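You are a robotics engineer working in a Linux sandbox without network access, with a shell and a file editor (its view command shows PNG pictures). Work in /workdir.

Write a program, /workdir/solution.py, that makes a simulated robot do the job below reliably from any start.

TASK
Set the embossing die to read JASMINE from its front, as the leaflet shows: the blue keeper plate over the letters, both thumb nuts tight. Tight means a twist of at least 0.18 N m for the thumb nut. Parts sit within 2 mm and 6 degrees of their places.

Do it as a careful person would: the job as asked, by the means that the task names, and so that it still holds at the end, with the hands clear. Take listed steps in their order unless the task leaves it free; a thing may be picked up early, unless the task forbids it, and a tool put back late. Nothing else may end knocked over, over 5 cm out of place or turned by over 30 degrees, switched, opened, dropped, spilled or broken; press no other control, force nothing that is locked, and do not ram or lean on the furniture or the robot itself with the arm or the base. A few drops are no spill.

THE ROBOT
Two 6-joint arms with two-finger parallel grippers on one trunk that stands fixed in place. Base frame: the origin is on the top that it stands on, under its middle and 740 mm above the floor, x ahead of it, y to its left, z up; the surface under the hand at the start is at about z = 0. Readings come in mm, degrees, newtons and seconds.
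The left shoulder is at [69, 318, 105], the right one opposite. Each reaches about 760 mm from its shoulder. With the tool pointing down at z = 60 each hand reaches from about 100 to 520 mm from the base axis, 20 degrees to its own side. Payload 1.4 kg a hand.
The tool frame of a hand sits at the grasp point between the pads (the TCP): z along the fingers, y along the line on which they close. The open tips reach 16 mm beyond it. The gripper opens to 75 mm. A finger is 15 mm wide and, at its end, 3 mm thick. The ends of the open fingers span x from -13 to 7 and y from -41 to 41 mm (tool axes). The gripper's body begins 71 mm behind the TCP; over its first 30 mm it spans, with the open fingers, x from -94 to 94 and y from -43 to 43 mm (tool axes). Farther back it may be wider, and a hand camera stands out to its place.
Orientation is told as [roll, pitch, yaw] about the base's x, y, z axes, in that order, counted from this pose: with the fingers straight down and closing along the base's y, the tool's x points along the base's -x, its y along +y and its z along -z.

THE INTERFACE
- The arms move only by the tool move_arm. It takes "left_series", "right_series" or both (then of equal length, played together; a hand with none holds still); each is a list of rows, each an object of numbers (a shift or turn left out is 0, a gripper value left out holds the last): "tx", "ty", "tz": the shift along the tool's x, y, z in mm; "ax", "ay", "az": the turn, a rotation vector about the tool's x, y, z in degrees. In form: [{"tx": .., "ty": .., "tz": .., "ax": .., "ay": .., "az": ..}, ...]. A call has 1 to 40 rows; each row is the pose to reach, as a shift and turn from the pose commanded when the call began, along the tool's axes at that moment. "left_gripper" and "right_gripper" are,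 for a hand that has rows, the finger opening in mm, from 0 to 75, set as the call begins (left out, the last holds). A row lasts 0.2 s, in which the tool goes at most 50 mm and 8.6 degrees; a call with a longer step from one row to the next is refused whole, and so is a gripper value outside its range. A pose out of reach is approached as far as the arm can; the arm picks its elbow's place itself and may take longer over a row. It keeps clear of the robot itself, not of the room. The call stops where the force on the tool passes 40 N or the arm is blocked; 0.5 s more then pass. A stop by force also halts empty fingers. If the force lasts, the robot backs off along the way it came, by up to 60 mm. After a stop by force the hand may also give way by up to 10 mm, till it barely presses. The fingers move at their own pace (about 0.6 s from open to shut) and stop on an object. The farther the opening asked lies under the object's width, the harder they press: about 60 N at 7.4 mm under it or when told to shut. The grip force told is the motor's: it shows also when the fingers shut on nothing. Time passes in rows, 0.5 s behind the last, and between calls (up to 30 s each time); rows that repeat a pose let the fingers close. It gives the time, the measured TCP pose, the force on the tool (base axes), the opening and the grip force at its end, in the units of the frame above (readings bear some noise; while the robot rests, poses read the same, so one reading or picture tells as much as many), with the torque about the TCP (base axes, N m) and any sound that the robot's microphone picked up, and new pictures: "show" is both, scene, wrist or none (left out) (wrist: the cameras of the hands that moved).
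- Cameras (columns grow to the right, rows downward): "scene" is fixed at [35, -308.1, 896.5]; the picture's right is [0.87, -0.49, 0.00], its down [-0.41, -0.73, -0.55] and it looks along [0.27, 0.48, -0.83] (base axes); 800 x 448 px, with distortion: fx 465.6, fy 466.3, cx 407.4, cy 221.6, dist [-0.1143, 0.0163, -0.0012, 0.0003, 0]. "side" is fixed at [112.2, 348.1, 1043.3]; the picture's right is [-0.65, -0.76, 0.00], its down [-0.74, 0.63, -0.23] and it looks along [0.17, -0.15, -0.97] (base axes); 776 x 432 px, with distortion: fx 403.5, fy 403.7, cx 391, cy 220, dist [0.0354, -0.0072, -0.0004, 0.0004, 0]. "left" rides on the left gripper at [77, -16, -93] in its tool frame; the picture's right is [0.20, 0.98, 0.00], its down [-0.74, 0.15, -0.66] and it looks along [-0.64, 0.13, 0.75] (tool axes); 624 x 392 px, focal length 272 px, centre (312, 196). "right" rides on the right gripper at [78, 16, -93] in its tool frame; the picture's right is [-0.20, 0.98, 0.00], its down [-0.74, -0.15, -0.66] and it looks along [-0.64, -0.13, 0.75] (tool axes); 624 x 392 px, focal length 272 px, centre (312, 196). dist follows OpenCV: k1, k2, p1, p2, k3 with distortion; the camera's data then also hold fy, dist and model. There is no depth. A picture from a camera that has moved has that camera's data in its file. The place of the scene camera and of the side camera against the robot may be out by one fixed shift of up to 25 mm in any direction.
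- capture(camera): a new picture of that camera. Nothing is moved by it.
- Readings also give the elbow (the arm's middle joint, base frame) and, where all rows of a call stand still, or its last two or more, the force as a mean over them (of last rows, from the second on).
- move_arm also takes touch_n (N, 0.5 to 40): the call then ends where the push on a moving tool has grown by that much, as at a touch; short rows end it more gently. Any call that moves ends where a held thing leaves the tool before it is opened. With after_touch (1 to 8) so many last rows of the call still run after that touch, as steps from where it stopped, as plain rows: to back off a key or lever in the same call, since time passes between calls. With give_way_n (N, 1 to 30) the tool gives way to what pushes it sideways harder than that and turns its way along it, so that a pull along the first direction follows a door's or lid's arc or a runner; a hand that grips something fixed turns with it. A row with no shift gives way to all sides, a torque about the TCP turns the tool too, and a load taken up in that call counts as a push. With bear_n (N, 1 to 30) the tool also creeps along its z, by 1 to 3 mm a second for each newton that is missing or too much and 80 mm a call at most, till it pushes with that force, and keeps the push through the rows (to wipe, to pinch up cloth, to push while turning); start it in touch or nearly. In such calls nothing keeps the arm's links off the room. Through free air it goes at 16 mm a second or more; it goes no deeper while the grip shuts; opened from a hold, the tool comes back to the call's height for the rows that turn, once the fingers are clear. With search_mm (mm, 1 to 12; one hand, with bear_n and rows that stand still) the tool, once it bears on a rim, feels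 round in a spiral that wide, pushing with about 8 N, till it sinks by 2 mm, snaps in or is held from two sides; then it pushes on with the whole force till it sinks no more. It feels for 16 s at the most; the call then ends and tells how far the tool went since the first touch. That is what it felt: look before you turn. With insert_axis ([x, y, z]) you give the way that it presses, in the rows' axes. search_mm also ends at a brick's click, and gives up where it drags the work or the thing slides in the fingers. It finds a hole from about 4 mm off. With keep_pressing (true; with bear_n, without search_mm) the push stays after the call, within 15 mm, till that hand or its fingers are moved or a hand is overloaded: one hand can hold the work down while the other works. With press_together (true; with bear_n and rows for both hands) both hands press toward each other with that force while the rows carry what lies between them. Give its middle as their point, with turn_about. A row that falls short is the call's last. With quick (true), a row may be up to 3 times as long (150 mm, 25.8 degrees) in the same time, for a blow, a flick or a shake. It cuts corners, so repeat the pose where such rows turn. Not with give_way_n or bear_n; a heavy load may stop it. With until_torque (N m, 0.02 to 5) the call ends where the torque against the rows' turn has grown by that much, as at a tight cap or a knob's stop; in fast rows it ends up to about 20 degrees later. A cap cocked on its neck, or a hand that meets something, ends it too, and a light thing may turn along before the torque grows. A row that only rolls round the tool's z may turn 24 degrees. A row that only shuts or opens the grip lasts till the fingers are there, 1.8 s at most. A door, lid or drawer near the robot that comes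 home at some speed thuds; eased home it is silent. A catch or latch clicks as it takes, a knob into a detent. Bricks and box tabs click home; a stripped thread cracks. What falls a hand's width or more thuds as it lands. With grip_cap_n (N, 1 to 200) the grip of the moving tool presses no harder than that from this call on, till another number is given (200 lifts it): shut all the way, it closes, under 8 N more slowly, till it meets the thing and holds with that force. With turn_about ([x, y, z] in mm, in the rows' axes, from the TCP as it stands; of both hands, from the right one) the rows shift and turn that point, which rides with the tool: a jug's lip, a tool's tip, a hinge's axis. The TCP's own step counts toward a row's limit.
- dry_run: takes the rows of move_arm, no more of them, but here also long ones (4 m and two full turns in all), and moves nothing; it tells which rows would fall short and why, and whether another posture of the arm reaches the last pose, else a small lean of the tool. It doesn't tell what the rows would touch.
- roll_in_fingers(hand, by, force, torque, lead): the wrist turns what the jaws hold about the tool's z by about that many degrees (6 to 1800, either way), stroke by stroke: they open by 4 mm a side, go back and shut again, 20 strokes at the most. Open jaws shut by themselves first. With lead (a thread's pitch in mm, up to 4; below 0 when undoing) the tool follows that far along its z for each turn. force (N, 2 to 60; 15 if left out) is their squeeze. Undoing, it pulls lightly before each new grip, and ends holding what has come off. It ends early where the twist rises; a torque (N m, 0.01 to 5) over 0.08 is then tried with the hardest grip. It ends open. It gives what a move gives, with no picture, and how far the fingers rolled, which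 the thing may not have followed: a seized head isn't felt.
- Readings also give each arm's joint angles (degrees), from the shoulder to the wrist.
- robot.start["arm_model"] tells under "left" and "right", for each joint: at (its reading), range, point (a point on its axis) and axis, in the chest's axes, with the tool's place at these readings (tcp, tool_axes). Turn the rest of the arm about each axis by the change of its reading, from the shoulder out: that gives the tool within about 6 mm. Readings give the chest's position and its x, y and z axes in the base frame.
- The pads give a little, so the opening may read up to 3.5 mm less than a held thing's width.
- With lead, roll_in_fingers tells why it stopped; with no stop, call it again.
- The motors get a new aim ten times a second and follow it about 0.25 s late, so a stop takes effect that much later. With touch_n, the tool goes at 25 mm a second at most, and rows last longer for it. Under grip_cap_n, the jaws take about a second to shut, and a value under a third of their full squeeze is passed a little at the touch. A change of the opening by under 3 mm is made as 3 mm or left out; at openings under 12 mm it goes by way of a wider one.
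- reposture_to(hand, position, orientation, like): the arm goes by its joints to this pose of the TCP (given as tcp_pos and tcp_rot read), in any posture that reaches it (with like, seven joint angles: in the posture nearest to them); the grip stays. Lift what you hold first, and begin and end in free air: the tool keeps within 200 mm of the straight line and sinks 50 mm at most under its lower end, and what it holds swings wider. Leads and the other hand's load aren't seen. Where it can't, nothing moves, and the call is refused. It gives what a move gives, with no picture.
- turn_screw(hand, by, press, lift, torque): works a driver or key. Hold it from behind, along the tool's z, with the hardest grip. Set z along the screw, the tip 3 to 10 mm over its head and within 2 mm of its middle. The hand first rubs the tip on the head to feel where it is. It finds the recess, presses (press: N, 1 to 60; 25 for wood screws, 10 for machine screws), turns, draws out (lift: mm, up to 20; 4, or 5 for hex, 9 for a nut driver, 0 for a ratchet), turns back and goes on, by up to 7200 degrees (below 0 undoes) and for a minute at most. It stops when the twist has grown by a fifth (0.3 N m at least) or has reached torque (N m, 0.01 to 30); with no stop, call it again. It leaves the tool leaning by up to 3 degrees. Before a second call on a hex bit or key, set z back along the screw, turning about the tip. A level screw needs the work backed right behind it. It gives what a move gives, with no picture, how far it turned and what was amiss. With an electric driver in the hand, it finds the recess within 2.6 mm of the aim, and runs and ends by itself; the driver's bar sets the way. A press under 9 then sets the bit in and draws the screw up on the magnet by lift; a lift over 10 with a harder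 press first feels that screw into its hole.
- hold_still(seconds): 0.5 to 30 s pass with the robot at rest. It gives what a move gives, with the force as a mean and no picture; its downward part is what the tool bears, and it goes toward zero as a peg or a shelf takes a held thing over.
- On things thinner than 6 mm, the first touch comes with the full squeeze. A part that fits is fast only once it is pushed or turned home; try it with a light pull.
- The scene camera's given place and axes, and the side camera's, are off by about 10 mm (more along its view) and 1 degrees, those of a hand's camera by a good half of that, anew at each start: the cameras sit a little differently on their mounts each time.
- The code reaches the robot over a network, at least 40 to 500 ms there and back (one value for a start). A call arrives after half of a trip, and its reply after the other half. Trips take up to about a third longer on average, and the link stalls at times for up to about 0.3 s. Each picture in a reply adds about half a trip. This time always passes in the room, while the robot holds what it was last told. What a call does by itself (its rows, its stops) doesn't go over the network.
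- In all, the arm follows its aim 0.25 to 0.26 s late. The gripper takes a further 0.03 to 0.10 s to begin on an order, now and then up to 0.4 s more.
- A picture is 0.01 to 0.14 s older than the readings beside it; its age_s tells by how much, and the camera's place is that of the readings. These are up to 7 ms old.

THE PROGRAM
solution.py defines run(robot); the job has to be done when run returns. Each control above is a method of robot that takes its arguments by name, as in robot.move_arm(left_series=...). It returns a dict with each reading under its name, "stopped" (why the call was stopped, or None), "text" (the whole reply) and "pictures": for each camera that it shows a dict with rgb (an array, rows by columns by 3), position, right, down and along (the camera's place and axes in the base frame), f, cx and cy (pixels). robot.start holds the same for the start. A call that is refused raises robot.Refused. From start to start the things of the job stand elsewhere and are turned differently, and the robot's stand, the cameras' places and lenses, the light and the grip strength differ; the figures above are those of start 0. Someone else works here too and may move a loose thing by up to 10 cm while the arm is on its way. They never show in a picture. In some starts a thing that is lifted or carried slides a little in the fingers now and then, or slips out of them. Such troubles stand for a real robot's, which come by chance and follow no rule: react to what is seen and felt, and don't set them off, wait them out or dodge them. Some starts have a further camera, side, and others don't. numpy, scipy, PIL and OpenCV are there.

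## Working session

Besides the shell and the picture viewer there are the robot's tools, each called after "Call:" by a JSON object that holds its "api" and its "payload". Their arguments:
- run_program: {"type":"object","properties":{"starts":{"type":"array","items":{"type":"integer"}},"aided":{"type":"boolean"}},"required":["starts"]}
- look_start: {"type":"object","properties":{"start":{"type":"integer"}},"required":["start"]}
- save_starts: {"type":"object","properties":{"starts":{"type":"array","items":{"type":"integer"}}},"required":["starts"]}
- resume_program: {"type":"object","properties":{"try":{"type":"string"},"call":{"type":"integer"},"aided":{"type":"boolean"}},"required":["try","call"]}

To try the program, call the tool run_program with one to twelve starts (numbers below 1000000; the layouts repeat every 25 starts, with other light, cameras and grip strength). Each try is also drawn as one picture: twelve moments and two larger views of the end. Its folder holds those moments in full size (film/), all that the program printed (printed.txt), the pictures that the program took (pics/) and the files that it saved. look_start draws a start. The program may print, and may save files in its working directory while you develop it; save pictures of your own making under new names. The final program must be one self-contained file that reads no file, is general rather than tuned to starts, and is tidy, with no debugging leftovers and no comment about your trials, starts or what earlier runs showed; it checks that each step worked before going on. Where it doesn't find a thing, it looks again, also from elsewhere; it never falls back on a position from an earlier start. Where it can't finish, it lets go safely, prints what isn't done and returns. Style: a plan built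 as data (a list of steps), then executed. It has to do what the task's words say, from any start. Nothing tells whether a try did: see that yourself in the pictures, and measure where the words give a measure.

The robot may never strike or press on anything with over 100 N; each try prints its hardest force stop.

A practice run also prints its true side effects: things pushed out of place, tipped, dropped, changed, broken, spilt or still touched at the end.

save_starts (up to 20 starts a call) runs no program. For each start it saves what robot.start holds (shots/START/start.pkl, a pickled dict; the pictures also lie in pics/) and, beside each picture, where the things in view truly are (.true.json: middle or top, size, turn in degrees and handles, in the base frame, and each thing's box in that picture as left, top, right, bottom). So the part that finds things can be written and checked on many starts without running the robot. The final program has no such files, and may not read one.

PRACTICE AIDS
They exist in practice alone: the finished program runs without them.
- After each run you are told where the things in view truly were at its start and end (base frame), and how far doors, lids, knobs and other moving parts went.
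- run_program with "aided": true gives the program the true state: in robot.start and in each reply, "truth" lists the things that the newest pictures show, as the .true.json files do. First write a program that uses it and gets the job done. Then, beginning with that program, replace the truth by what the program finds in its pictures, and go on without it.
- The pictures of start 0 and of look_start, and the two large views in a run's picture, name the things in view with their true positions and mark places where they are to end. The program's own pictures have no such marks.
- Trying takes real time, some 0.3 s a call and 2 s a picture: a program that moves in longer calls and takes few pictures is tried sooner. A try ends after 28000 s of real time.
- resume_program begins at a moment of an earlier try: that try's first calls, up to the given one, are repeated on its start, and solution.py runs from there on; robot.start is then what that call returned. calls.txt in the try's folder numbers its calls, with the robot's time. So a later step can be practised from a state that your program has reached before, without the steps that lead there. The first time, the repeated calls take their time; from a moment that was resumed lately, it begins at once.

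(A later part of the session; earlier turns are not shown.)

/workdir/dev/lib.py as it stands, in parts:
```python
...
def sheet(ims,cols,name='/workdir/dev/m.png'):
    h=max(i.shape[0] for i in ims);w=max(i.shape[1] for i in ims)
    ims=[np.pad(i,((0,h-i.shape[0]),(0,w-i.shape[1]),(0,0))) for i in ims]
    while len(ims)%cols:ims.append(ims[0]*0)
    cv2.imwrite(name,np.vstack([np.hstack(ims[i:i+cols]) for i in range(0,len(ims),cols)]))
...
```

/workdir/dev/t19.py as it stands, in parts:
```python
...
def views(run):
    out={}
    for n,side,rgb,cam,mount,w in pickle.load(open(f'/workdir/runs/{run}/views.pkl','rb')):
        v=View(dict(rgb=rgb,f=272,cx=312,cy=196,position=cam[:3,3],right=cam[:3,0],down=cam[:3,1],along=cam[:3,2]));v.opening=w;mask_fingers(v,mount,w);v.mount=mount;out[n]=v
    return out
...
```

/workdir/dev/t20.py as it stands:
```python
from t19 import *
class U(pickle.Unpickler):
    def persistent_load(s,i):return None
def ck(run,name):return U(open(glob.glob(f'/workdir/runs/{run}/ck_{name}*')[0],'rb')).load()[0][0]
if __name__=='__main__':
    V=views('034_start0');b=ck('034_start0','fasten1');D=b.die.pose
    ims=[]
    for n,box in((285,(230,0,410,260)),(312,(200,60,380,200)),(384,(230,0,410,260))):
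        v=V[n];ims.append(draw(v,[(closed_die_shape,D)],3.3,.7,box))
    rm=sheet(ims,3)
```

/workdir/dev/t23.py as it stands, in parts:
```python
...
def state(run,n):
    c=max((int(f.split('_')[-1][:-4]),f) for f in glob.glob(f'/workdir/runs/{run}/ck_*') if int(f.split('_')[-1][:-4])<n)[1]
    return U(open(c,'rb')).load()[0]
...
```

```bash
cd /workdir; sed -n '/===== fasten nut 2/,$p' runs/046_start26/out.txt | cut -c1-210 | grep -v " play " | head -70
```

```text
[356|1003s] ===== fasten nut 2
[356|1003s] move nut left cost 3.6 tilt 45 final
[359|1018s] spot l nut 20 NONE 0.25 20 [643.  62.   0.] 0 [([643.0, 58.0, 9.0], 109.0, 0), ([364.0, 10.0, 41.0], 56.0, 0)]
[363|1022s] spot l nut 20 [ 0.21 -1.52 -1.33  0.13  0.11 -0.01] 0.96 76 [643.  60.   0.] 0 [([643.0, 58.0, 9.0], 109.0, 0), ([364.0, 10.0, 41.0], 56.0, 0)]
[367|1031s] again [-0.56 -0.73  0.62 -0.05 -0.24 -0.  ] 0.71 65
[371|1038s] held [-0.13  0.02 -0.03  0.01 -0.11 -0.01] 0.6/36 0.6/36 0.4/25 0.5/25 0.5/33 0.6/36 0.5/29 [([571.0, 13.0, 79.0], 95.0, 1), ([364.0, 10.0, 41.0], 56.0, 0)]
[371|1038s] die l [-1.6   0.19  0.84  0.05 -0.19  0.11] 0.75 116
[375|1047s] held [-0.05  0.01  0.06  0.01  0.05 -0.01] 0.6/37 0.6/38 0.4/22 0.4/23 0.6/34 0.7/43 0.5/30 [([570.0, 14.0, 63.0], 95.0, 0), ([364.0, 10.0, 41.0], 56.0, 0)]
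[375|1047s] die l [-1.14  0.44  0.68 -0.05  0.13 -0.26] 0.68 143
[375|1047s] aimed [-0.69  0.7  21.24  0.34 -0.19  0.61] 45 150 nut [([570.0, 14.0, 63.0], 95.0, 0), ([364.0, 10.0, 41.0], 56.0, 0)]
[376|1050s] sink [ 0.81 -0.57  4.16 -0.19 -0.45 -0.06] [-3.2  2.3 -1.9]
[377|1054s] rub 1.5 [-0.57 -1.02 -0.25  0.26  0.09 -0.26] [ 5.1 -2.5  3.1]
[378|1058s] rub 3 [-0.19 -0.09 -0.32  0.2   0.43 -0.31] [ 0.1 -0.3  1. ]
[378|1058s] work_in False [-0.19 -0.09 17.09  0.2   0.43 -0.31]
[383|1068s] held [ 0.04  0.01  0.12 -0.    0.8   0.  ] 0.6/36 0.6/36 0.4/23 0.5/24 0.7/41 0.7/41 0.6/33 [([569.0, 13.0, 64.0], 96.0, 2), ([364.0, 10.0, 41.0], 56.0, 0)]
[383|1068s] die l [-0.53  1.49  0.86 -0.21  0.22 -0.2 ] 0.68 142
[383|1068s] aimed [-0.45 -0.69 21.89  0.52  0.66  0.01] 45 150 nut [([569.0, 13.0, 64.0], 96.0, 2), ([364.0, 10.0, 41.0], 56.0, 0)]
[384|1071s] sink [ 3.34 -2.09  3.8  -0.5  -0.75 -0.07] [ 2.2 -0.5  1.4]
[385|1075s] rub 1.5 [-1.04  0.09 -0.45  0.17  0.28 -0.2 ] [-3.1  0.5 -0.1]
[386|1079s] rub 3 [-0.45 -1.28 -0.06  0.07 -0.01 -0.27] [-4.1  0.4  0.2]
[386|1079s] work_in False [-0.45 -1.28 16.79  0.07 -0.01 -0.27]
[391|1089s] held [-0.05  0.03  0.04 -0.    0.32  0.  ] 0.6/36 0.6/37 0.4/25 0.5/26 0.7/40 0.7/39 0.5/31 [([572.0, 13.0, 66.0], 96.0, 1), ([364.0, 10.0, 41.0], 56.0, 0)]
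[391|1089s] die l [-0.85  1.08  0.82 -0.01  0.32 -0.25] 0.68 135
[391|1089s] aimed [ 0.26  0.27 24.21  0.36  0.11 -0.22] 46 150 nut [([572.0, 13.0, 66.0], 96.0, 1), ([364.0, 10.0, 41.0], 56.0, 0)]
[392|1092s] sink [ 1.71 -0.47  4.28 -0.52 -0.54  0.08] [-0.5  1.3  1.2]
[393|1096s] rub 1.5 [-0.73 -0.06 -0.57  0.02  0.16 -0.1 ] [-3.3  1.1 -0.1]
[394|1100s] rub 3 [-0.47 -1.73  0.45  0.16  0.08 -0.23] [ 4.9 -2.7  2.8]
[394|1100s] work_in False [-0.47 -1.73 17.67  0.16  0.08 -0.23]
[398|1106s] held [-0.09  0.02  0.01 -0.    0.12  0.  ] 0.6/37 0.6/37 0.4/22 0.5/32 0.5/33 0.7/39 0.5/30 [([570.0, 12.0, 65.0], 97.0, 1), ([364.0, 10.0, 41.0], 56.0, 0)]
[398|1106s] die l [-1.26  0.65  0.85 -0.09  0.19 -0.21] 0.67 137
[398|1106s] aimed [ 0.48 -0.18 22.97  0.08  0.1  -0.07] 46 150 nut [([570.0, 12.0, 65.0], 97.0, 1), ([364.0, 10.0, 41.0], 56.0, 0)]
[399|1110s] sink [ 2.1  -1.36  4.13 -0.38 -0.75  0.13] [ 2.2 -1.1  0.6]
[400|1114s] rub 1.5 [-0.03  0.24 -0.62  0.3   0.3   0.13] [-0.1  0.   0.1]
[401|1118s] rub 3 [-0.97  0.47  0.08  0.24  0.22 -0.09] [-0.6 -0.2  0.4]
[401|1118s] work_in False [-0.97  0.47 17.09  0.24  0.22 -0.09]
[406|1127s] held [-0.02  0.07  0.   -0.01 -0.03  0.01] 0.6/35 0.6/35 0.5/27 0.5/26 0.7/40 0.6/37 0.6/33 [([571.0, 13.0, 68.0], 97.0, 0), ([364.0, 10.0, 41.0], 56.0, 0)]
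[406|1127s] die l [-0.9   0.91  0.85  0.    0.23 -0.18] 0.67 134
[408|1132s] held [-0.    0.05  0.07  0.    0.64 -0.  ] 0.5/31 0.6/32 0.5/30 0.4/19 0.7/42 0.7/40 0.6/34 [([571.0, 13.0, 65.0], 100.0, 2), ([364.0, 10.0, 41.0], 56.0, 0)]
[408|1132s] die l [-0.6   1.56  0.94 -0.07  0.25 -0.23] 0.70 143
[408|1132s] aimed [ 0.08 -0.92 22.91  0.43  0.54  0.14] 46 150 nut [([571.0, 13.0, 65.0], 100.0, 2), ([364.0, 10.0, 41.0], 56.0, 0)]
[409|1135s] sink [ 2.95 -2.41  4.14 -0.62 -0.63 -0.28] [ 1.7 -1.1 -0.4]
[410|1139s] rub 1.5 [ 0.47  0.23 -0.26  0.08  0.04 -0.15] [ 3.4 -1.4  1.3]
[411|1143s] rub 3 [ 0.4   0.41 -0.31  0.15  0.12  0.17] [0.2 0.1 2. ]
[411|1143s] work_in False [ 0.4   0.41 17.07  0.15  0.12  0.17]
[416|1152s] held [-0.13  0.04 -0.03  0.    0.29 -0.  ] 0.6/36 0.6/33 0.5/29 0.5/32 0.7/45 0.7/43 0.6/33 [([568.0, 13.0, 66.0], 99.0, 1), ([364.0, 10.0, 41.0], 56.0, 0)]
[416|1152s] die l [-0.89  0.2   0.43 -0.15  0.12 -0.35] 0.69 142
[419|1160s] held [-0.03  0.02  0.02 -0.    0.13  0.  ] 0.6/35 0.6/35 0.4/26 0.3/17 0.7/43 0.7/42 0.6/33 [([569.0, 14.0, 67.0], 99.0, 0), ([364.0, 10.0, 41.0], 56.0, 0)]
[419|1160s] die l [-0.95  0.9   0.68 -0.05  0.24 -0.25] 0.72 147
[419|1160s] aimed [ 0.59 -0.96 25.57 -0.01 -0.24 -0.17] 47 150 nut [([569.0, 14.0, 67.0], 99.0, 0), ([364.0, 10.0, 41.0], 56.0, 0)]
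[420|1163s] sink [ 2.08 -1.    4.63 -0.46 -0.78 -0.11] [-1.7  1.1 -0.1]
[421|1167s] rub 1.5 [-0.5  -0.1  -0.62  0.2   0.08  0.03] [ 1.1 -0.1  0.9]
[422|1171s] rub 3 [ 0.51  0.39  0.14 -0.05  0.13 -0.03] [ 3.6 -2.8  2.3]
[422|1171s] work_in False [ 0.51  0.39 17.64 -0.05  0.13 -0.03]
[426|1178s] held [-0.02  0.01  0.01 -0.01  0.    0.01] 0.6/34 0.6/36 0.4/24 0.5/32 0.6/35 0.7/39 0.5/30 [([572.0, 11.0, 63.0], 100.0, 1), ([364.0, 10.0, 41.0], 56.0, 0)]
[426|1178s] die l [-0.59  1.47  0.82 -0.17  0.25 -0.09] 0.69 142
[429|1185s] held [-0.    0.01  0.02 -0.01  0.03  0.01] 0.6/33 0.6/33 0.4/21 0.4/20 0.6/34 0.7/39 0.6/34 [([574.0, 13.0, 68.0], 100.0, 0), ([364.0, 10.0, 41.0], 56.0, 0)]
[429|1185s] die l [-0.54  1.41  0.82 -0.1   0.25 -0.2 ] 0.68 132
[429|1185s] aimed [ 0.31  1.19 25.85  0.   -0.09  0.27] 47 150 nut [([574.0, 13.0, 68.0], 100.0, 0), ([364.0, 10.0, 41.0], 56.0, 0)]
[430|1188s] sink [ 1.61  0.13  4.38 -0.38 -0.4   0.06] [-3.9  2.2 -2.6]
[431|1192s] rub 1.5 [-1.6  -0.02 -0.44  0.28  0.21  0.09] [-0.9  1.5  0.6]
[432|1196s] rub 3 [-1.27  0.72  0.18  0.16  0.29  0.09] [ 1.9 -1.9  1.3]
[432|1196s] work_in False [-1.27  0.72 17.62  0.16  0.29  0.09]
[436|1202s] held [-0.02  0.01  0.   -0.    0.04  0.  ] 0.6/32 0.6/34 0.4/25 0.6/33 0.7/41 0.7/39 0.5/32 [([568.0, 12.0, 64.0], 100.0, 1), ([364.0, 10.0, 41.0], 56.0, 0)]
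[436|1202s] die l [-0.16  1.51  0.46 -0.2   0.1  -0.17] 0.73 153
[439|1210s] held [-0.01  0.01  0.    0.   -0.06 -0.  ] 0.6/36 0.6/37 0.5/30 0.5/31 0.7/43 0.7/41 0.6/35 [([568.0, 15.0, 63.0], 100.0, 1), ([364.0, 10.0, 41.0], 56.0, 0)]
[439|1210s] die l [-0.62  0.42  0.3  -0.21  0.02 -0.38] 0.66 145
[439|1210s] aimed [-1.35  2.26 21.05  0.15  0.44  0.17] 47 150 nut [([568.0, 15.0, 63.0], 100.0, 1), ([364.0, 10.0, 41.0], 56.0, 0)]
[440|1213s] sink [-0.03 -0.84  4.16 -0.17 -0.29 -0.19] [-3.   1.6 -1.1]
[441|1217s] rub 1.5 [ 0.02 -1.24 -0.35 -0.   -0.17 -0.03] [ 0.8 -0.7  0.2]
[442|1221s] rub 3 [-0.76 -2.42  0.2   0.05  0.05 -0.15] [ 4.5 -3.5  3.4]
```

```bash
cd /workdir; sed -n '/===== fasten nut 2/,$p' runs/046_start26/out.txt | cut -c1-170 | grep -v " play \| rub \| held " | sed -n '45,200p' | awk 'NR>1' | head -60; echo; for r in runs/04[346]*_start*; do [ -f $r/out.txt ] && { echo $r; grep "aimed.*nut" $r/out.txt | sed 's/.*aimed//' | cut -c1-150; }; done
```

```text
[451|1242s] sink [ 1.65 -1.29  3.59 -0.29 -0.81 -0.31] [ 3.2 -1.1  0.9]
[453|1250s] work_in False [-1.02 -1.05 16.62  0.18  0.04 -0.11]
[458|1260s] die l [-0.67  0.77  1.    0.06  0.38 -0.24] 0.70 128
[461|1267s] die l [-0.34  1.08  0.68 -0.05  0.24 -0.23] 0.67 134
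[461|1267s] aimed [ 0.35 -0.88 24.23  0.04 -0.02 -0.14] 43 150 nut [([569.0, 15.0, 67.0], 102.0, 1), ([364.0, 10.0, 41.0], 56.0, 0)]
[462|1270s] sink [ 2.44 -1.84  3.26 -0.42 -0.98 -0.17] [-1.4  0.2 -0.2]
[464|1278s] work_in False [-1.32 -0.99 16.59  0.32  0.14 -0.02]
[469|1288s] die l [-0.53  0.58  0.81  0.16  0.32 -0.16] 0.70 131
[469|1288s] aimed [ 0.95 -0.7  28.37 -0.6  -0.59  0.1 ] 43 150 nut [([571.0, 11.0, 71.0], 103.0, 0), ([364.0, 10.0, 41.0], 56.0, 0)]
[470|1291s] sink [ 1.69 -1.67  4.05 -0.37 -0.75 -0.18] [ 1.6 -1.5 -0.3]
[472|1299s] work_in False [-1.03 -1.47 17.27  0.21  0.14 -0.02]
[477|1309s] die l [-0.43  1.23  0.82 -0.07  0.22 -0.27] 0.67 141
[477|1309s] aimed [ 0.07  0.01 22.76  0.37  0.17  0.03] 43 150 nut [([565.0, 16.0, 65.0], 103.0, 1), ([364.0, 10.0, 41.0], 56.0, 0)]
[478|1312s] sink [ 1.08 -2.63  3.1  -0.27 -0.79 -0.42] [-3.2  0.7 -0.1]
[479|1316s] work_in True [-5.69  3.43  5.04  1.22  2.04 -0.01]
[481|1319s] strokes left 110 45
[483|1321s] die l [-0.7   0.67  0.59 -0.04  0.15 -0.03] 0.68 96
[483|1321s] nut height None 0.23 0.24 0.08 0.08 0.08 [([557.0, 19.0, 41.0], 107.0, 0), ([364.0, 10.0, 41.0], 56.0, 0)]
[485|1325s] die l [ 1.43 -0.54 -0.75 -0.09 -0.11 -0.04] 0.71 111
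[485|1325s] nut height None 0.28 0.15 0.09 0.06 0.12 [([557.0, 19.0, 41.0], 107.0, 0), ([364.0, 10.0, 41.0], 56.0, 0)]
[487|1332s] die l [ 1.84  0.23 -0.61 -0.1  -0.25 -0.38] 0.59 134
[487|1332s] nut height None 0.14 0.18 0.04 0.04 0.05 [([557.0, 19.0, 41.0], 107.0, 0), ([364.0, 10.0, 41.0], 56.0, 0)]
[487|1332s] trouble with 'fasten nut 2': the nut is not on its stud
[490|1336s] spot l nut 150 NONE 0.01 1 [573.  13.  32.] -15 [([557.0, 19.0, 41.0], 107.0, 0), ([364.0, 10.0, 41.0], 56.0, 0)]
[490|1336s] fallen? nut 150 [(1, [554.0, 20.0, 43.0], 0.91, 72), (1, [554.0, 19.0, 43.0], 0.91, 72)] [([557.0, 19.0, 41.0], 107.0, 0), ([364.0, 10.0, 41.0], 56.0, 0)]
[490|1336s] move nut left cost 5.9 tilt 35 spot [539.92 110.16   0.12] -30 rim False
[492|1348s] fallen? nut 20 [(1, [555.0, 21.0, 43.0], 0.96, 73)] [([557.0, 19.0, 41.0], 107.0, 0), ([364.0, 10.0, 41.0], 56.0, 0)]
[492|1348s] spot l nut 20 [ 0.49  1.13 -0.42 -0.7   0.02  0.01] None [555.  21.  31.] -14 [([557.0, 19.0, 41.0], 107.0, 0), ([364.0, 10.0, 41.0], 56.0, 0)]
[497|1359s] again [ 0.21  1.22 -0.37 -0.13 -0.6   0.  ] 0.31 18
[503|1371s] set down nut lean 1 [539.92 110.16   0.12]
[505|1374s] fallen? nut 150 [(1, [537.0, 112.0, 11.0], 0.89, 70), (178, [541.0, 110.0, 7.0], 0.63, 67)] [([540.0, 110.0, 9.0], 91.0, 0), ([364.0, 10.0, 41.0], 56.0, 0)]
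[505|1374s] spot l nut 10 [-1.43  0.63 -2.71 -0.7  -0.41 30.  ] 0.89 70 [538. 111.   0.] 0 [([540.0, 110.0, 9.0], 91.0, 0), ([364.0, 10.0, 41.0], 56.0, 0)]
[505|1374s] spot l nut 150 [-1.43  0.63 -2.71 -0.7  -0.41 30.  ] 0.89 70 [538. 111.   0.] 0 [([540.0, 110.0, 9.0], 91.0, 0), ([364.0, 10.0, 41.0], 56.0, 0)]
[505|1374s] move nut left cost 3.1 tilt 40 final
[507|1378s] spot l nut 20 [-0.85  1.45 -2.08 -0.16  0.16  0.  ] 0.96 76 [538. 112.   0.] 0 [([540.0, 110.0, 9.0], 91.0, 0), ([364.0, 10.0, 41.0], 56.0, 0)]
[509|1381s] again [-0.15 -0.   -0.03 -0.01 -0.1   0.  ] 0.90 71
[513|1388s] die l [-1.2  -0.    0.9   0.06 -0.01  0.11] 0.76 119
[517|1397s] die l [-0.31  1.2   1.01 -0.01  0.19 -0.23] 0.70 156
[517|1397s] aimed [ 0.71  0.06 24.3   0.04 -0.33  0.54] 40 150 nut [([574.0, 12.0, 67.0], 77.0, 0), ([364.0, 10.0, 41.0], 56.0, 0)]
[518|1400s] sink [ 1.4  -1.37  3.23 -0.23 -0.44 -0.04] [-6.8  3.4 -1.8]
[520|1408s] work_in False [-0.13 -0.75 17.18  0.01 -0.22  0.13]
[523|1412s] die l [-0.47  0.83  1.03 -0.05  0.17 -0.33] 0.69 148
[523|1412s] aimed [-0.21 -0.04 22.34  0.23 -0.21 -0.05] 40 150 nut [([571.0, 13.0, 64.0], 76.0, 0), ([364.0, 10.0, 41.0], 56.0, 0)]
[524|1415s] sink [ 1.36 -1.72  3.78 -0.44 -0.83 -0.05] [-0.2  0.6 -0.3]
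[526|1423s] work_in False [-0.57  0.23 17.18  0.25  0.22 -0.04]
[529|1427s] die l [ 0.07  1.7   0.32 -0.    0.29 -0.25] 0.68 148
[529|1427s] aimed [-1.03 -0.61 25.98 -0.17 -0.27 -0.19] 39 150 nut [([573.0, 11.0, 68.0], 76.0, 0), ([364.0, 10.0, 41.0], 56.0, 0)]
[530|1430s] sink [ 0.43 -2.01  3.94 -0.34 -0.74 -0.16] [-0.6 -0.5  0.6]
[532|1436s] sink [ 0.31 -0.84  0.31 -0.3  -0.51 -0.08] [-3.8  1.8 -1.3]
[532|1436s] work_in True [ 0.84 -2.05  6.81 -0.3  -0.51 -0.08]
[534|1440s] strokes left 110 45
[536|1442s] die l [-1.06  0.09  0.32 -0.07  0.09 -0.06] 0.68 97
[536|1442s] nut height 7.201953058809032 0.23 0.23 0.68 0.68 0.20 [([576.0, 10.0, 49.0], 76.0, 0), ([364.0, 10.0, 41.0], 56.0, 0)]
[569|1547s] die l [ 1.81 -1.44  0.12 -0.53  0.1   0.16] 0.60 152
[569|1547s] nut height 5.249290025295608 0.19 0.68 0.71 0.23 0.19 [([576.0, 10.0, 46.0], 57.0, 0), ([364.0, 10.0, 41.0], 56.0, 0)]
[592|1621s] STOPPED move_arm stopped in row 7 (left hand): the torque grew by the amount asked; the commanded pose is now the measured one
[596|1626s] die l [-0.2  -0.06  0.23 -0.18 -0.07  0.23] 0.61 106
[596|1626s] nut height 3.293609506067135 0.27 0.82 0.82 0.18 0.23 [([576.0, 10.0, 44.0], -27.0, 0), ([364.0, 10.0, 41.0], 56.0, 0)]
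[614|1685s] STOPPED move_arm stopped in row 10 (left hand): the torque grew by the amount asked; the commanded pose is now the measured one
[618|1690s] die l [-0.83  0.01  0.67 -0.    0.1  -0.13] 0.61 114

runs/044_start26
runs/044_start41
 [-0.12  0.67 21.68  0.31  0.28 -0.05] 0 -179 nut [([243.0, 231.0, 65.0], -1.0, 0), ([-135.0, 9.0, 9.0], -51.0, 0)]
runs/044_start52
 [-2.3   0.11 21.83 -0.34  0.57  0.21] 21 -134 nut [([463.0, -99.0, 9.0], 171.0, 0), ([359.0, 9.0, 65.0], 83.0, 0)]
 [ 0.21 -0.39 23.15 -0.22  0.23 -0.17] 21 -134 nut [([463.0, -99.0, 9.0], 171.0, 0), ([361.0, 8.0, 66.0], 83.0, 1)]
 [-0.93 -0.42 25.07 -0.11  0.22 -0.25] 21 -134 nut [([463.0, -99.0, 9.0], 171.0, 0), ([363.0, 10.0, 68.0], 83.0, 1)]
 [-0.15 -0.03 24.28 -0.04  0.13 -0.09] 40 152 nut [([573.0, 11.0, 66.0], 158.0, 0), ([364.0, 10.0, 41.0], 78.0, 0)]
runs/044_start55
 [ 0.45  0.1  23.37 -0.1   0.   -0.1 ] 1 119 nut [([494.0, -73.0, 9.0], -44.0, 0), ([364.0, 11.0, 66.0], 65.0, 1)]
 [-0.09 -0.08 22.46 -0.82 -0.1   0.03] 40 -151 nut [([574.0, 9.0, 64.0], -45.0, 0), ([364.0, 10.0, 41.0], 58.0, 0)]
runs/044_start58
 [-1.65  1.15 24.1  -4.85 -2.58  0.2 ] 6 119 nut [([412.0, -39.0, 65.0], -43.0, 1), ([514.0, -250.0, 9.0], -15.0, 0)]
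 [ 0.22  2.1  24.18  0.07 -0.09  0.07] 45 -151 nut [([414.0, -40.0, 41.0], -50.0, 0), ([625.0, -38.0, 65.0], -15.0, 1)]
runs/044_start69
 [ 0.49 -1.14 23.76 -0.04 -0.18 -0.2 ] 0 -74 nut [([131.0, 168.0, 9.0], -160.0, 0), ([388.0, 299.0, 66.0], 25.0, 1)]
 [-0.14  0.25 23.42 -0.05  0.02  0.31] 0 -148 nut [([236.0, 151.0, 66.0], -83.0, 1), ([386.0, 301.0, 41.0], 15.0, 0)]
runs/046_start26
 [ 0.59 -0.02 25.03 -0.26  0.29 -0.09] 11 -135 nut [([643.0, 58.0, 9.0], 109.0, 0), ([363.0, 9.0, 68.0], 61.0, 1)]
 [ 0.15  0.63 24.92 -0.04  0.26 -0.01] 11 -135 nut [([643.0, 58.0, 9.0], 109.0, 0), ([361.0, 9.0, 68.0], 61.0, 1)]
 [-0.15 -1.09 21.49 -0.2   0.01 -0.13] 11 -135 nut [([643.0, 58.0, 9.0], 109.0, 0), ([363.0, 9.0, 65.0], 61.0, 1)]
 [-0.69  0.7  21.24  0.34 -0.19  0.61] 45 150 nut [([570.0, 14.0, 63.0], 95.0, 0), ([364.0, 10.0, 41.0], 56.0, 0)]
 [-0.45 -0.69 21.89  0.52  0.66  0.01] 45 150 nut [([569.0, 13.0, 64.0], 96.0, 2), ([364.0, 10.0, 41.0], 56.0, 0)]
 [ 0.26  0.27 24.21  0.36  0.11 -0.22] 46 150 nut [([572.0, 13.0, 66.0], 96.0, 1), ([364.0, 10.0, 41.0], 56.0, 0)]
 [ 0.48 -0.18 22.97  0.08  0.1  -0.07] 46 150 nut [([570.0, 12.0, 65.0], 97.0, 1), ([364.0, 10.0, 41.0], 56.0, 0)]
 [ 0.08 -0.92 22.91  0.43  0.54  0.14] 46 150 nut [([571.0, 13.0, 65.0], 100.0, 2), ([364.0, 10.0, 41.0], 56.0, 0)]
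 [ 0.59 -0.96 25.57 -0.01 -0.24 -0.17] 47 150 nut [([569.0, 14.0, 67.0], 99.0, 0), ([364.0, 10.0, 41.0], 56.0, 0)]
 [ 0.31  1.19 25.85  0.   -0.09  0.27] 47 150 nut [([574.0, 13.0, 68.0], 100.0, 0), ([364.0, 10.0, 41.0], 56.0, 0)]
 [-1.35  2.26 21.05  0.15  0.44  0.17] 47 150 nut [([568.0, 15.0, 63.0], 100.0, 1), ([364.0, 10.0, 41.0], 56.0, 0)]
 [-1.01 -0.88 22.92 -0.18  0.15  0.02] 43 150 nut [([570.0, 13.0, 66.0], 103.0, 1), ([364.0, 10.0, 41.0], 56.0, 0)]
 [ 0.35 -0.88 24.23  0.04 -0.02 -0.14] 43 150 nut [([569.0, 15.0, 67.0], 102.0, 1), ([364.0, 10.0, 41.0], 56.0, 0)]
 [ 0.95 -0.7  28.37 -0.6  -0.59  0.1 ] 43 150 nut [([571.0, 11.0, 71.0], 103.0, 0), ([364.0, 10.0, 41.0], 56.0, 0)]
 [ 0.07  0.01 22.76  0.37  0.17  0.03] 43 150 nut [([565.0, 16.0, 65.0], 103.0, 1), ([364.0, 10.0, 41.0], 56.0, 0)]
 [ 0.71  0.06 24.3   0.04 -0.33  0.54] 40 150 nut [([574.0, 12.0, 67.0], 77.0, 0), ([364.0, 10.0, 41.0], 56.0, 0)]
 [-0.21 -0.04 22.34  0.23 -0.21 -0.05] 40 150 nut [([571.0, 13.0, 64.0], 76.0, 0), ([364.0, 10.0, 41.0], 56.0, 0)]
 [-1.03 -0.61 25.98 -0.17 -0.27 -0.19] 39 150 nut [([573.0, 11.0, 68.0], 76.0, 0), ([364.0, 10.0, 41.0], 56.0, 0)]
runs/046_start35
 [-0.79 -0.62 23.37 -0.33  0.27  0.05] 21 -134 nut [([536.0, -69.0, 9.0], -127.0, 0), ([361.0, 7.0, 67.0], 177.0, 1)]
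 [ 0.58  1.19 25.22 -0.14  0.4   0.01] 45 151 nut [([574.0, 12.0, 67.0], -157.0, 1), ([364.0, 10.0, 41.0], 170.0, 0)]
 [-0.12  0.44 21.93 -0.07  0.11  0.17] 46 151 nut [([572.0, 12.0, 63.0], -157.0, 0), ([364.0, 10.0, 41.0], 170.0, 0)]
 [ 0.07  0.35 24.04  0.16 -0.23 -0.03] 46 151 nut [([575.0, 11.0, 65.0], -157.0, 0), ([364.0, 10.0, 41.0], 170.0, 0)]
runs/046_start41
runs/046_start47
 [ 0.69 -0.58 23.16 -0.04 -0.13 -0.17] 1 -88 nut [([387.0, 230.0, 65.0], 73.0, 2), ([99.0, -83.0, 9.0], -120.0, 0)]
 [ 0.21  0.8  22.87  0.16  0.15  0.04] 0 -133 nut [([386.0, 231.0, 41.0], 67.0, 0), ([236.0, 81.0, 64.0], -88.0, 1)]
```

```bash
cd /workdir/dev; cat > t52.py <<'E'
from t23 import *
run='046_start26';V=views(run);b,_=state(run,360);h=b.hands[0]
print(gap(h.told_mount,h.mount))
rm=[cv2.imread(f'/workdir/runs/{run}/ov/{n}.jpg') for n in('0367_again','0375_die','0398_held','0517_die')]
print([i.shape for i in rm])
sheet([cv2.resize(rm[0][150:450,250:700],None,fx=2,fy=2),cv2.resize(rm[1][150:450,250:700],None,fx=2,fy=2),rm[2],cv2.resize(rm[3][150:450,250:700],None,fx=2,fy=2)],2)
E
rm -f m.png; python3 t52.py; cat ../src/32_edges.py
```

```text
[-1.62  4.73  1.43  0.91  0.27  0.17]
[(588, 936, 3), (588, 936, 3), (600, 720, 3), (588, 936, 3)]
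# ---------------------------------------------------------------- fitting a shape's edges to a picture

LIGHT, GREEN, BLUE, BRASS, ANY = range(5)
CUES = np.array([[0.3, 0.45, 0.25, 0], [-0.6, 1.7, -1.1, 0], [-1, 0, 1, 0], [0.75, 0.15, -0.9, 0.8], [0.3, 0.45, 0.25, 0]])


def edge(a, b, side, cue=LIGHT, step=2.5, weight=1.0):
    """Samples of a straight edge: point, tangent, the way in which the cue rises, cue and weight."""
    a, b = np.array(a, float), np.array(b, float)
    length = norm(b - a)
    count = max(1, int((length - 1.5) / step))
    samples = np.tile([*(a + b) / 2, *(b - a) / length, *side, cue, weight], (count, 1))
    samples[:, :3] += (np.arange(count) - (count - 1) / 2)[:, None] * step * samples[:, 3:6]
    return samples


def rectangle(x0, x1, y0, y1, z, outward, cue=LIGHT, step=2.5, weight=1.0):
    """The four edges of a level rectangle; the cue rises outward (1) or inward (-1)."""
    corners = [(x0, y0, z), (x1, y0, z), (x1, y1, z), (x0, y1, z)]
    sides = outward * np.array([(0, -1, 0), (1, 0, 0), (0, 1, 0), (-1, 0, 0)])
    return np.vstack([edge(corners[k], corners[(k + 1) % 4], sides[k], cue, step, weight) for k in range(4)])


def circle(x, radius, z, outward, cue, count=24, weight=1.0):
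    angles = np.arange(count) * 2 * np.pi / count
    return np.array([[x + radius * c, radius * s, z, -s, c, 0, outward * c, outward * s, 0, cue, weight]
                     for c, s in zip(np.cos(angles), np.sin(angles))])


def flanks(x, radius, z0, z1, eye, outward, cue, step=2.0, weight=1.0):
    """The two outlines of an upright cylinder, seen from eye."""
    toward = np.arctan2(eye[1], eye[0] - x)
    spread = np.arccos(min(1.0, radius / max(np.hypot(eye[1], eye[0] - x), 1e-6)))
    ways = [np.array([np.cos(toward + s * spread), np.sin(toward + s * spread), 0]) for s in (-1, 1)]
    return np.vstack([edge(radius * w + (x, 0, z0), radius * w + (x, 0, z1), outward * w, cue, step, weight)
                      for w in ways])


def behind_boxes(points, eye, boxes, margin=-0.05):
    """Which points are hidden from the eye by boxes (x0, x1, y0, y1, z0, z1)."""
    boxes = np.asarray(boxes, float).reshape(-1, 3, 2)
    rays = eye - points
    rays = np.where(np.abs(rays) < 1e-9, 1e-9, rays)[:, None]
    a, b = (boxes[:, :, 0] - margin - points[:, None]) / rays, (boxes[:, :, 1] + margin - points[:, None]) / rays
    enter, leave = np.minimum(a, b).max(-1), np.maximum(a, b).min(-1)
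    return ((enter < leave) & (leave > 0) & (enter < 1)).any(1)


def seek_edges(view, samples, reach):
    """For edge samples in the camera's axes: the pixels where the edge truly lies, its normals there,
    how plain it is, and how many pixels long a millimetre of it is."""
    at = view.pixels(samples[:, :3])
    along = 10 * (view.pixels(samples[:, :3] + 0.1 * samples[:, 3:6]) - at)
    lengths = np.linalg.norm(along, axis=1) + 1e-12
    along /= lengths[:, None]
    normals = along[:, ::-1] * (1, -1)
    rising = ((view.pixels(samples[:, :3] + 0.1 * samples[:, 6:9]) - at) * normals).sum(1)
    normals *= np.where(rising < 0, -1, 1)[:, None]
    offsets = np.arange(-int(2 * reach) - 2, int(2 * reach) + 3) / 2
    lines = at[:, None] + offsets[None, :, None] * normals[:, None]
    colours = sum(view.sample(view.soft, lines + shift * along[:, None]) for shift in (-1.5, -0.5, 0.5, 1.5)) / 4
    cues = samples[:, 9].astype(int)
    profiles = (colours * CUES[cues][:, None]).sum(-1)
    slopes = (profiles[:, 2:] - profiles[:, :-2]) / (colours[..., :3].mean((1, 2))[:, None] + 25)
    slopes[cues == ANY] = np.abs(slopes[cues == ANY])
    offsets = offsets[2:-2]
    before, middle, after = slopes[:, :-2], slopes[:, 1:-1], slopes[:, 2:]
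    peaks = np.where((middle >= before) & (middle > after), np.maximum(middle, 0), 0)
    pick = np.argmax(np.sqrt(peaks) * np.exp(-0.5 * (offsets / reach) ** 2), 1)
    rows = np.arange(len(pick))
    a, b, c = before[rows, pick], middle[rows, pick], after[rows, pick]
    distance = offsets[pick] + 0.25 * np.clip((a - c) / np.minimum(a - 2 * b + c, -1e-9), -1, 1)
    return at + normals * distance[:, None], normals, peaks[rows, pick], lengths


def edge_strength(view, samples, shifts):
    """How plainly edge samples in the base frame show after each of these shifts."""
    at = samples[:, :3] + shifts[:, None]
    high, low = (view.sample(view.soft, view.project(at + s * samples[:, 6:9])) for s in (1.3, -1.3))
    rise = ((high - low) * CUES[samples[:, 9].astype(int)]).sum(-1) / (high + low + 50)[..., :3].mean(-1)
    rise = np.where(samples[:, 9] == ANY, np.abs(rise), rise)
    return ((np.clip(10 * rise, -1, 1) - 0.3) * samples[:, 10] * view.looks("clear", at)).sum(1)


def placed(samples, p):
    result = samples.copy()
    result[:, :3] = apply(p, samples[:, :3])
    result[:, 3:6], result[:, 6:9] = samples[:, 3:6] @ p[:3, :3].T, samples[:, 6:9] @ p[:3, :3].T
    return result


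class Fit:
    """A fitted pose with its information matrix (shift and turn about its origin, base axes),
    the share of edge samples that agree, and their number."""

    def __init__(self, where, information, share, count):
        self.pose, self.information, self.share, self.count = where, information, share, count

    def merit(self):
        return self.count * (2 - 1 / max(self.share, 0.05)) if self.count else -np.inf


def fit(views, shape, guess, spread, reaches=(7, 5, 3.5, 2.5, 2), hidden=None, noise=0.5, start=(0, 0, 0)):
    """Move a shape onto its edges in the views, starting at a point of its guessed pose. shape(eye, view) gives
    the edge samples seen from eye, spread tells how far off the guess may be, hidden(points, eye) what is hidden."""
    prior = np.diag(1 / np.asarray(spread, float) ** 2) if np.ndim(spread) == 1 else spread
    where, information, agree = guess @ pose(start), np.zeros((6, 6)), np.zeros(0)
    for reach in reaches:
        found = []
        for view in views:
            eye = view.camera[:3, 3]
            samples = shape(apply(inverse(where), eye), view)
            points = apply(where, samples[:, :3])
            keep = view.looks("clear", points) > 0.99
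            if hidden is not None:
                keep &= ~hidden(points, eye)
            if keep.sum() > 3:
                samples = samples[keep]
                targets, normals, plain, lengths = seek_edges(view, placed(samples, inverse(view.camera) @ where), reach)
                found.append((view, samples[:, :3], targets, normals, samples[:, 10] * ramp(plain, 0.012, 0.06), lengths))
        if not found:
            break
        weights, lengths = (np.concatenate([f[k] for f in found]) for k in (4, 5))
        for _ in range(4):
            misses, slopes = [], []
            for view, points, targets, across, _, _ in found:
                points = apply(where, points)
                at = view.project(points)
                misses.append(((targets - at) * across).sum(1))
                slope = np.stack([((view.project(points + 0.01 * axis) - at) * across).sum(1) * 100
                                  for axis in np.eye(3)], 1)
                slopes.append(np.c_[slope, np.radians(np.cross(points - where[:3, 3], slope))])
            misses, slopes = np.concatenate(misses), np.vstack(slopes)
            trust = weights * np.minimum(lengths / 1.5, 1.5) / (1 + (misses / (0.1 + 0.22 * reach)) ** 2) ** 1.5 / noise ** 2
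            information = slopes.T @ (slopes * trust[:, None])
            step = np.linalg.solve(information + prior, slopes.T @ (trust * misses) + prior @ gap(where, guess))
            where = moved(where, step)
        agree = (np.abs(misses) < 0.8) & (weights > 0.1)
    return Fit(where, information, float(agree.mean()) if len(agree) else 0.0, int(agree.sum()))
```

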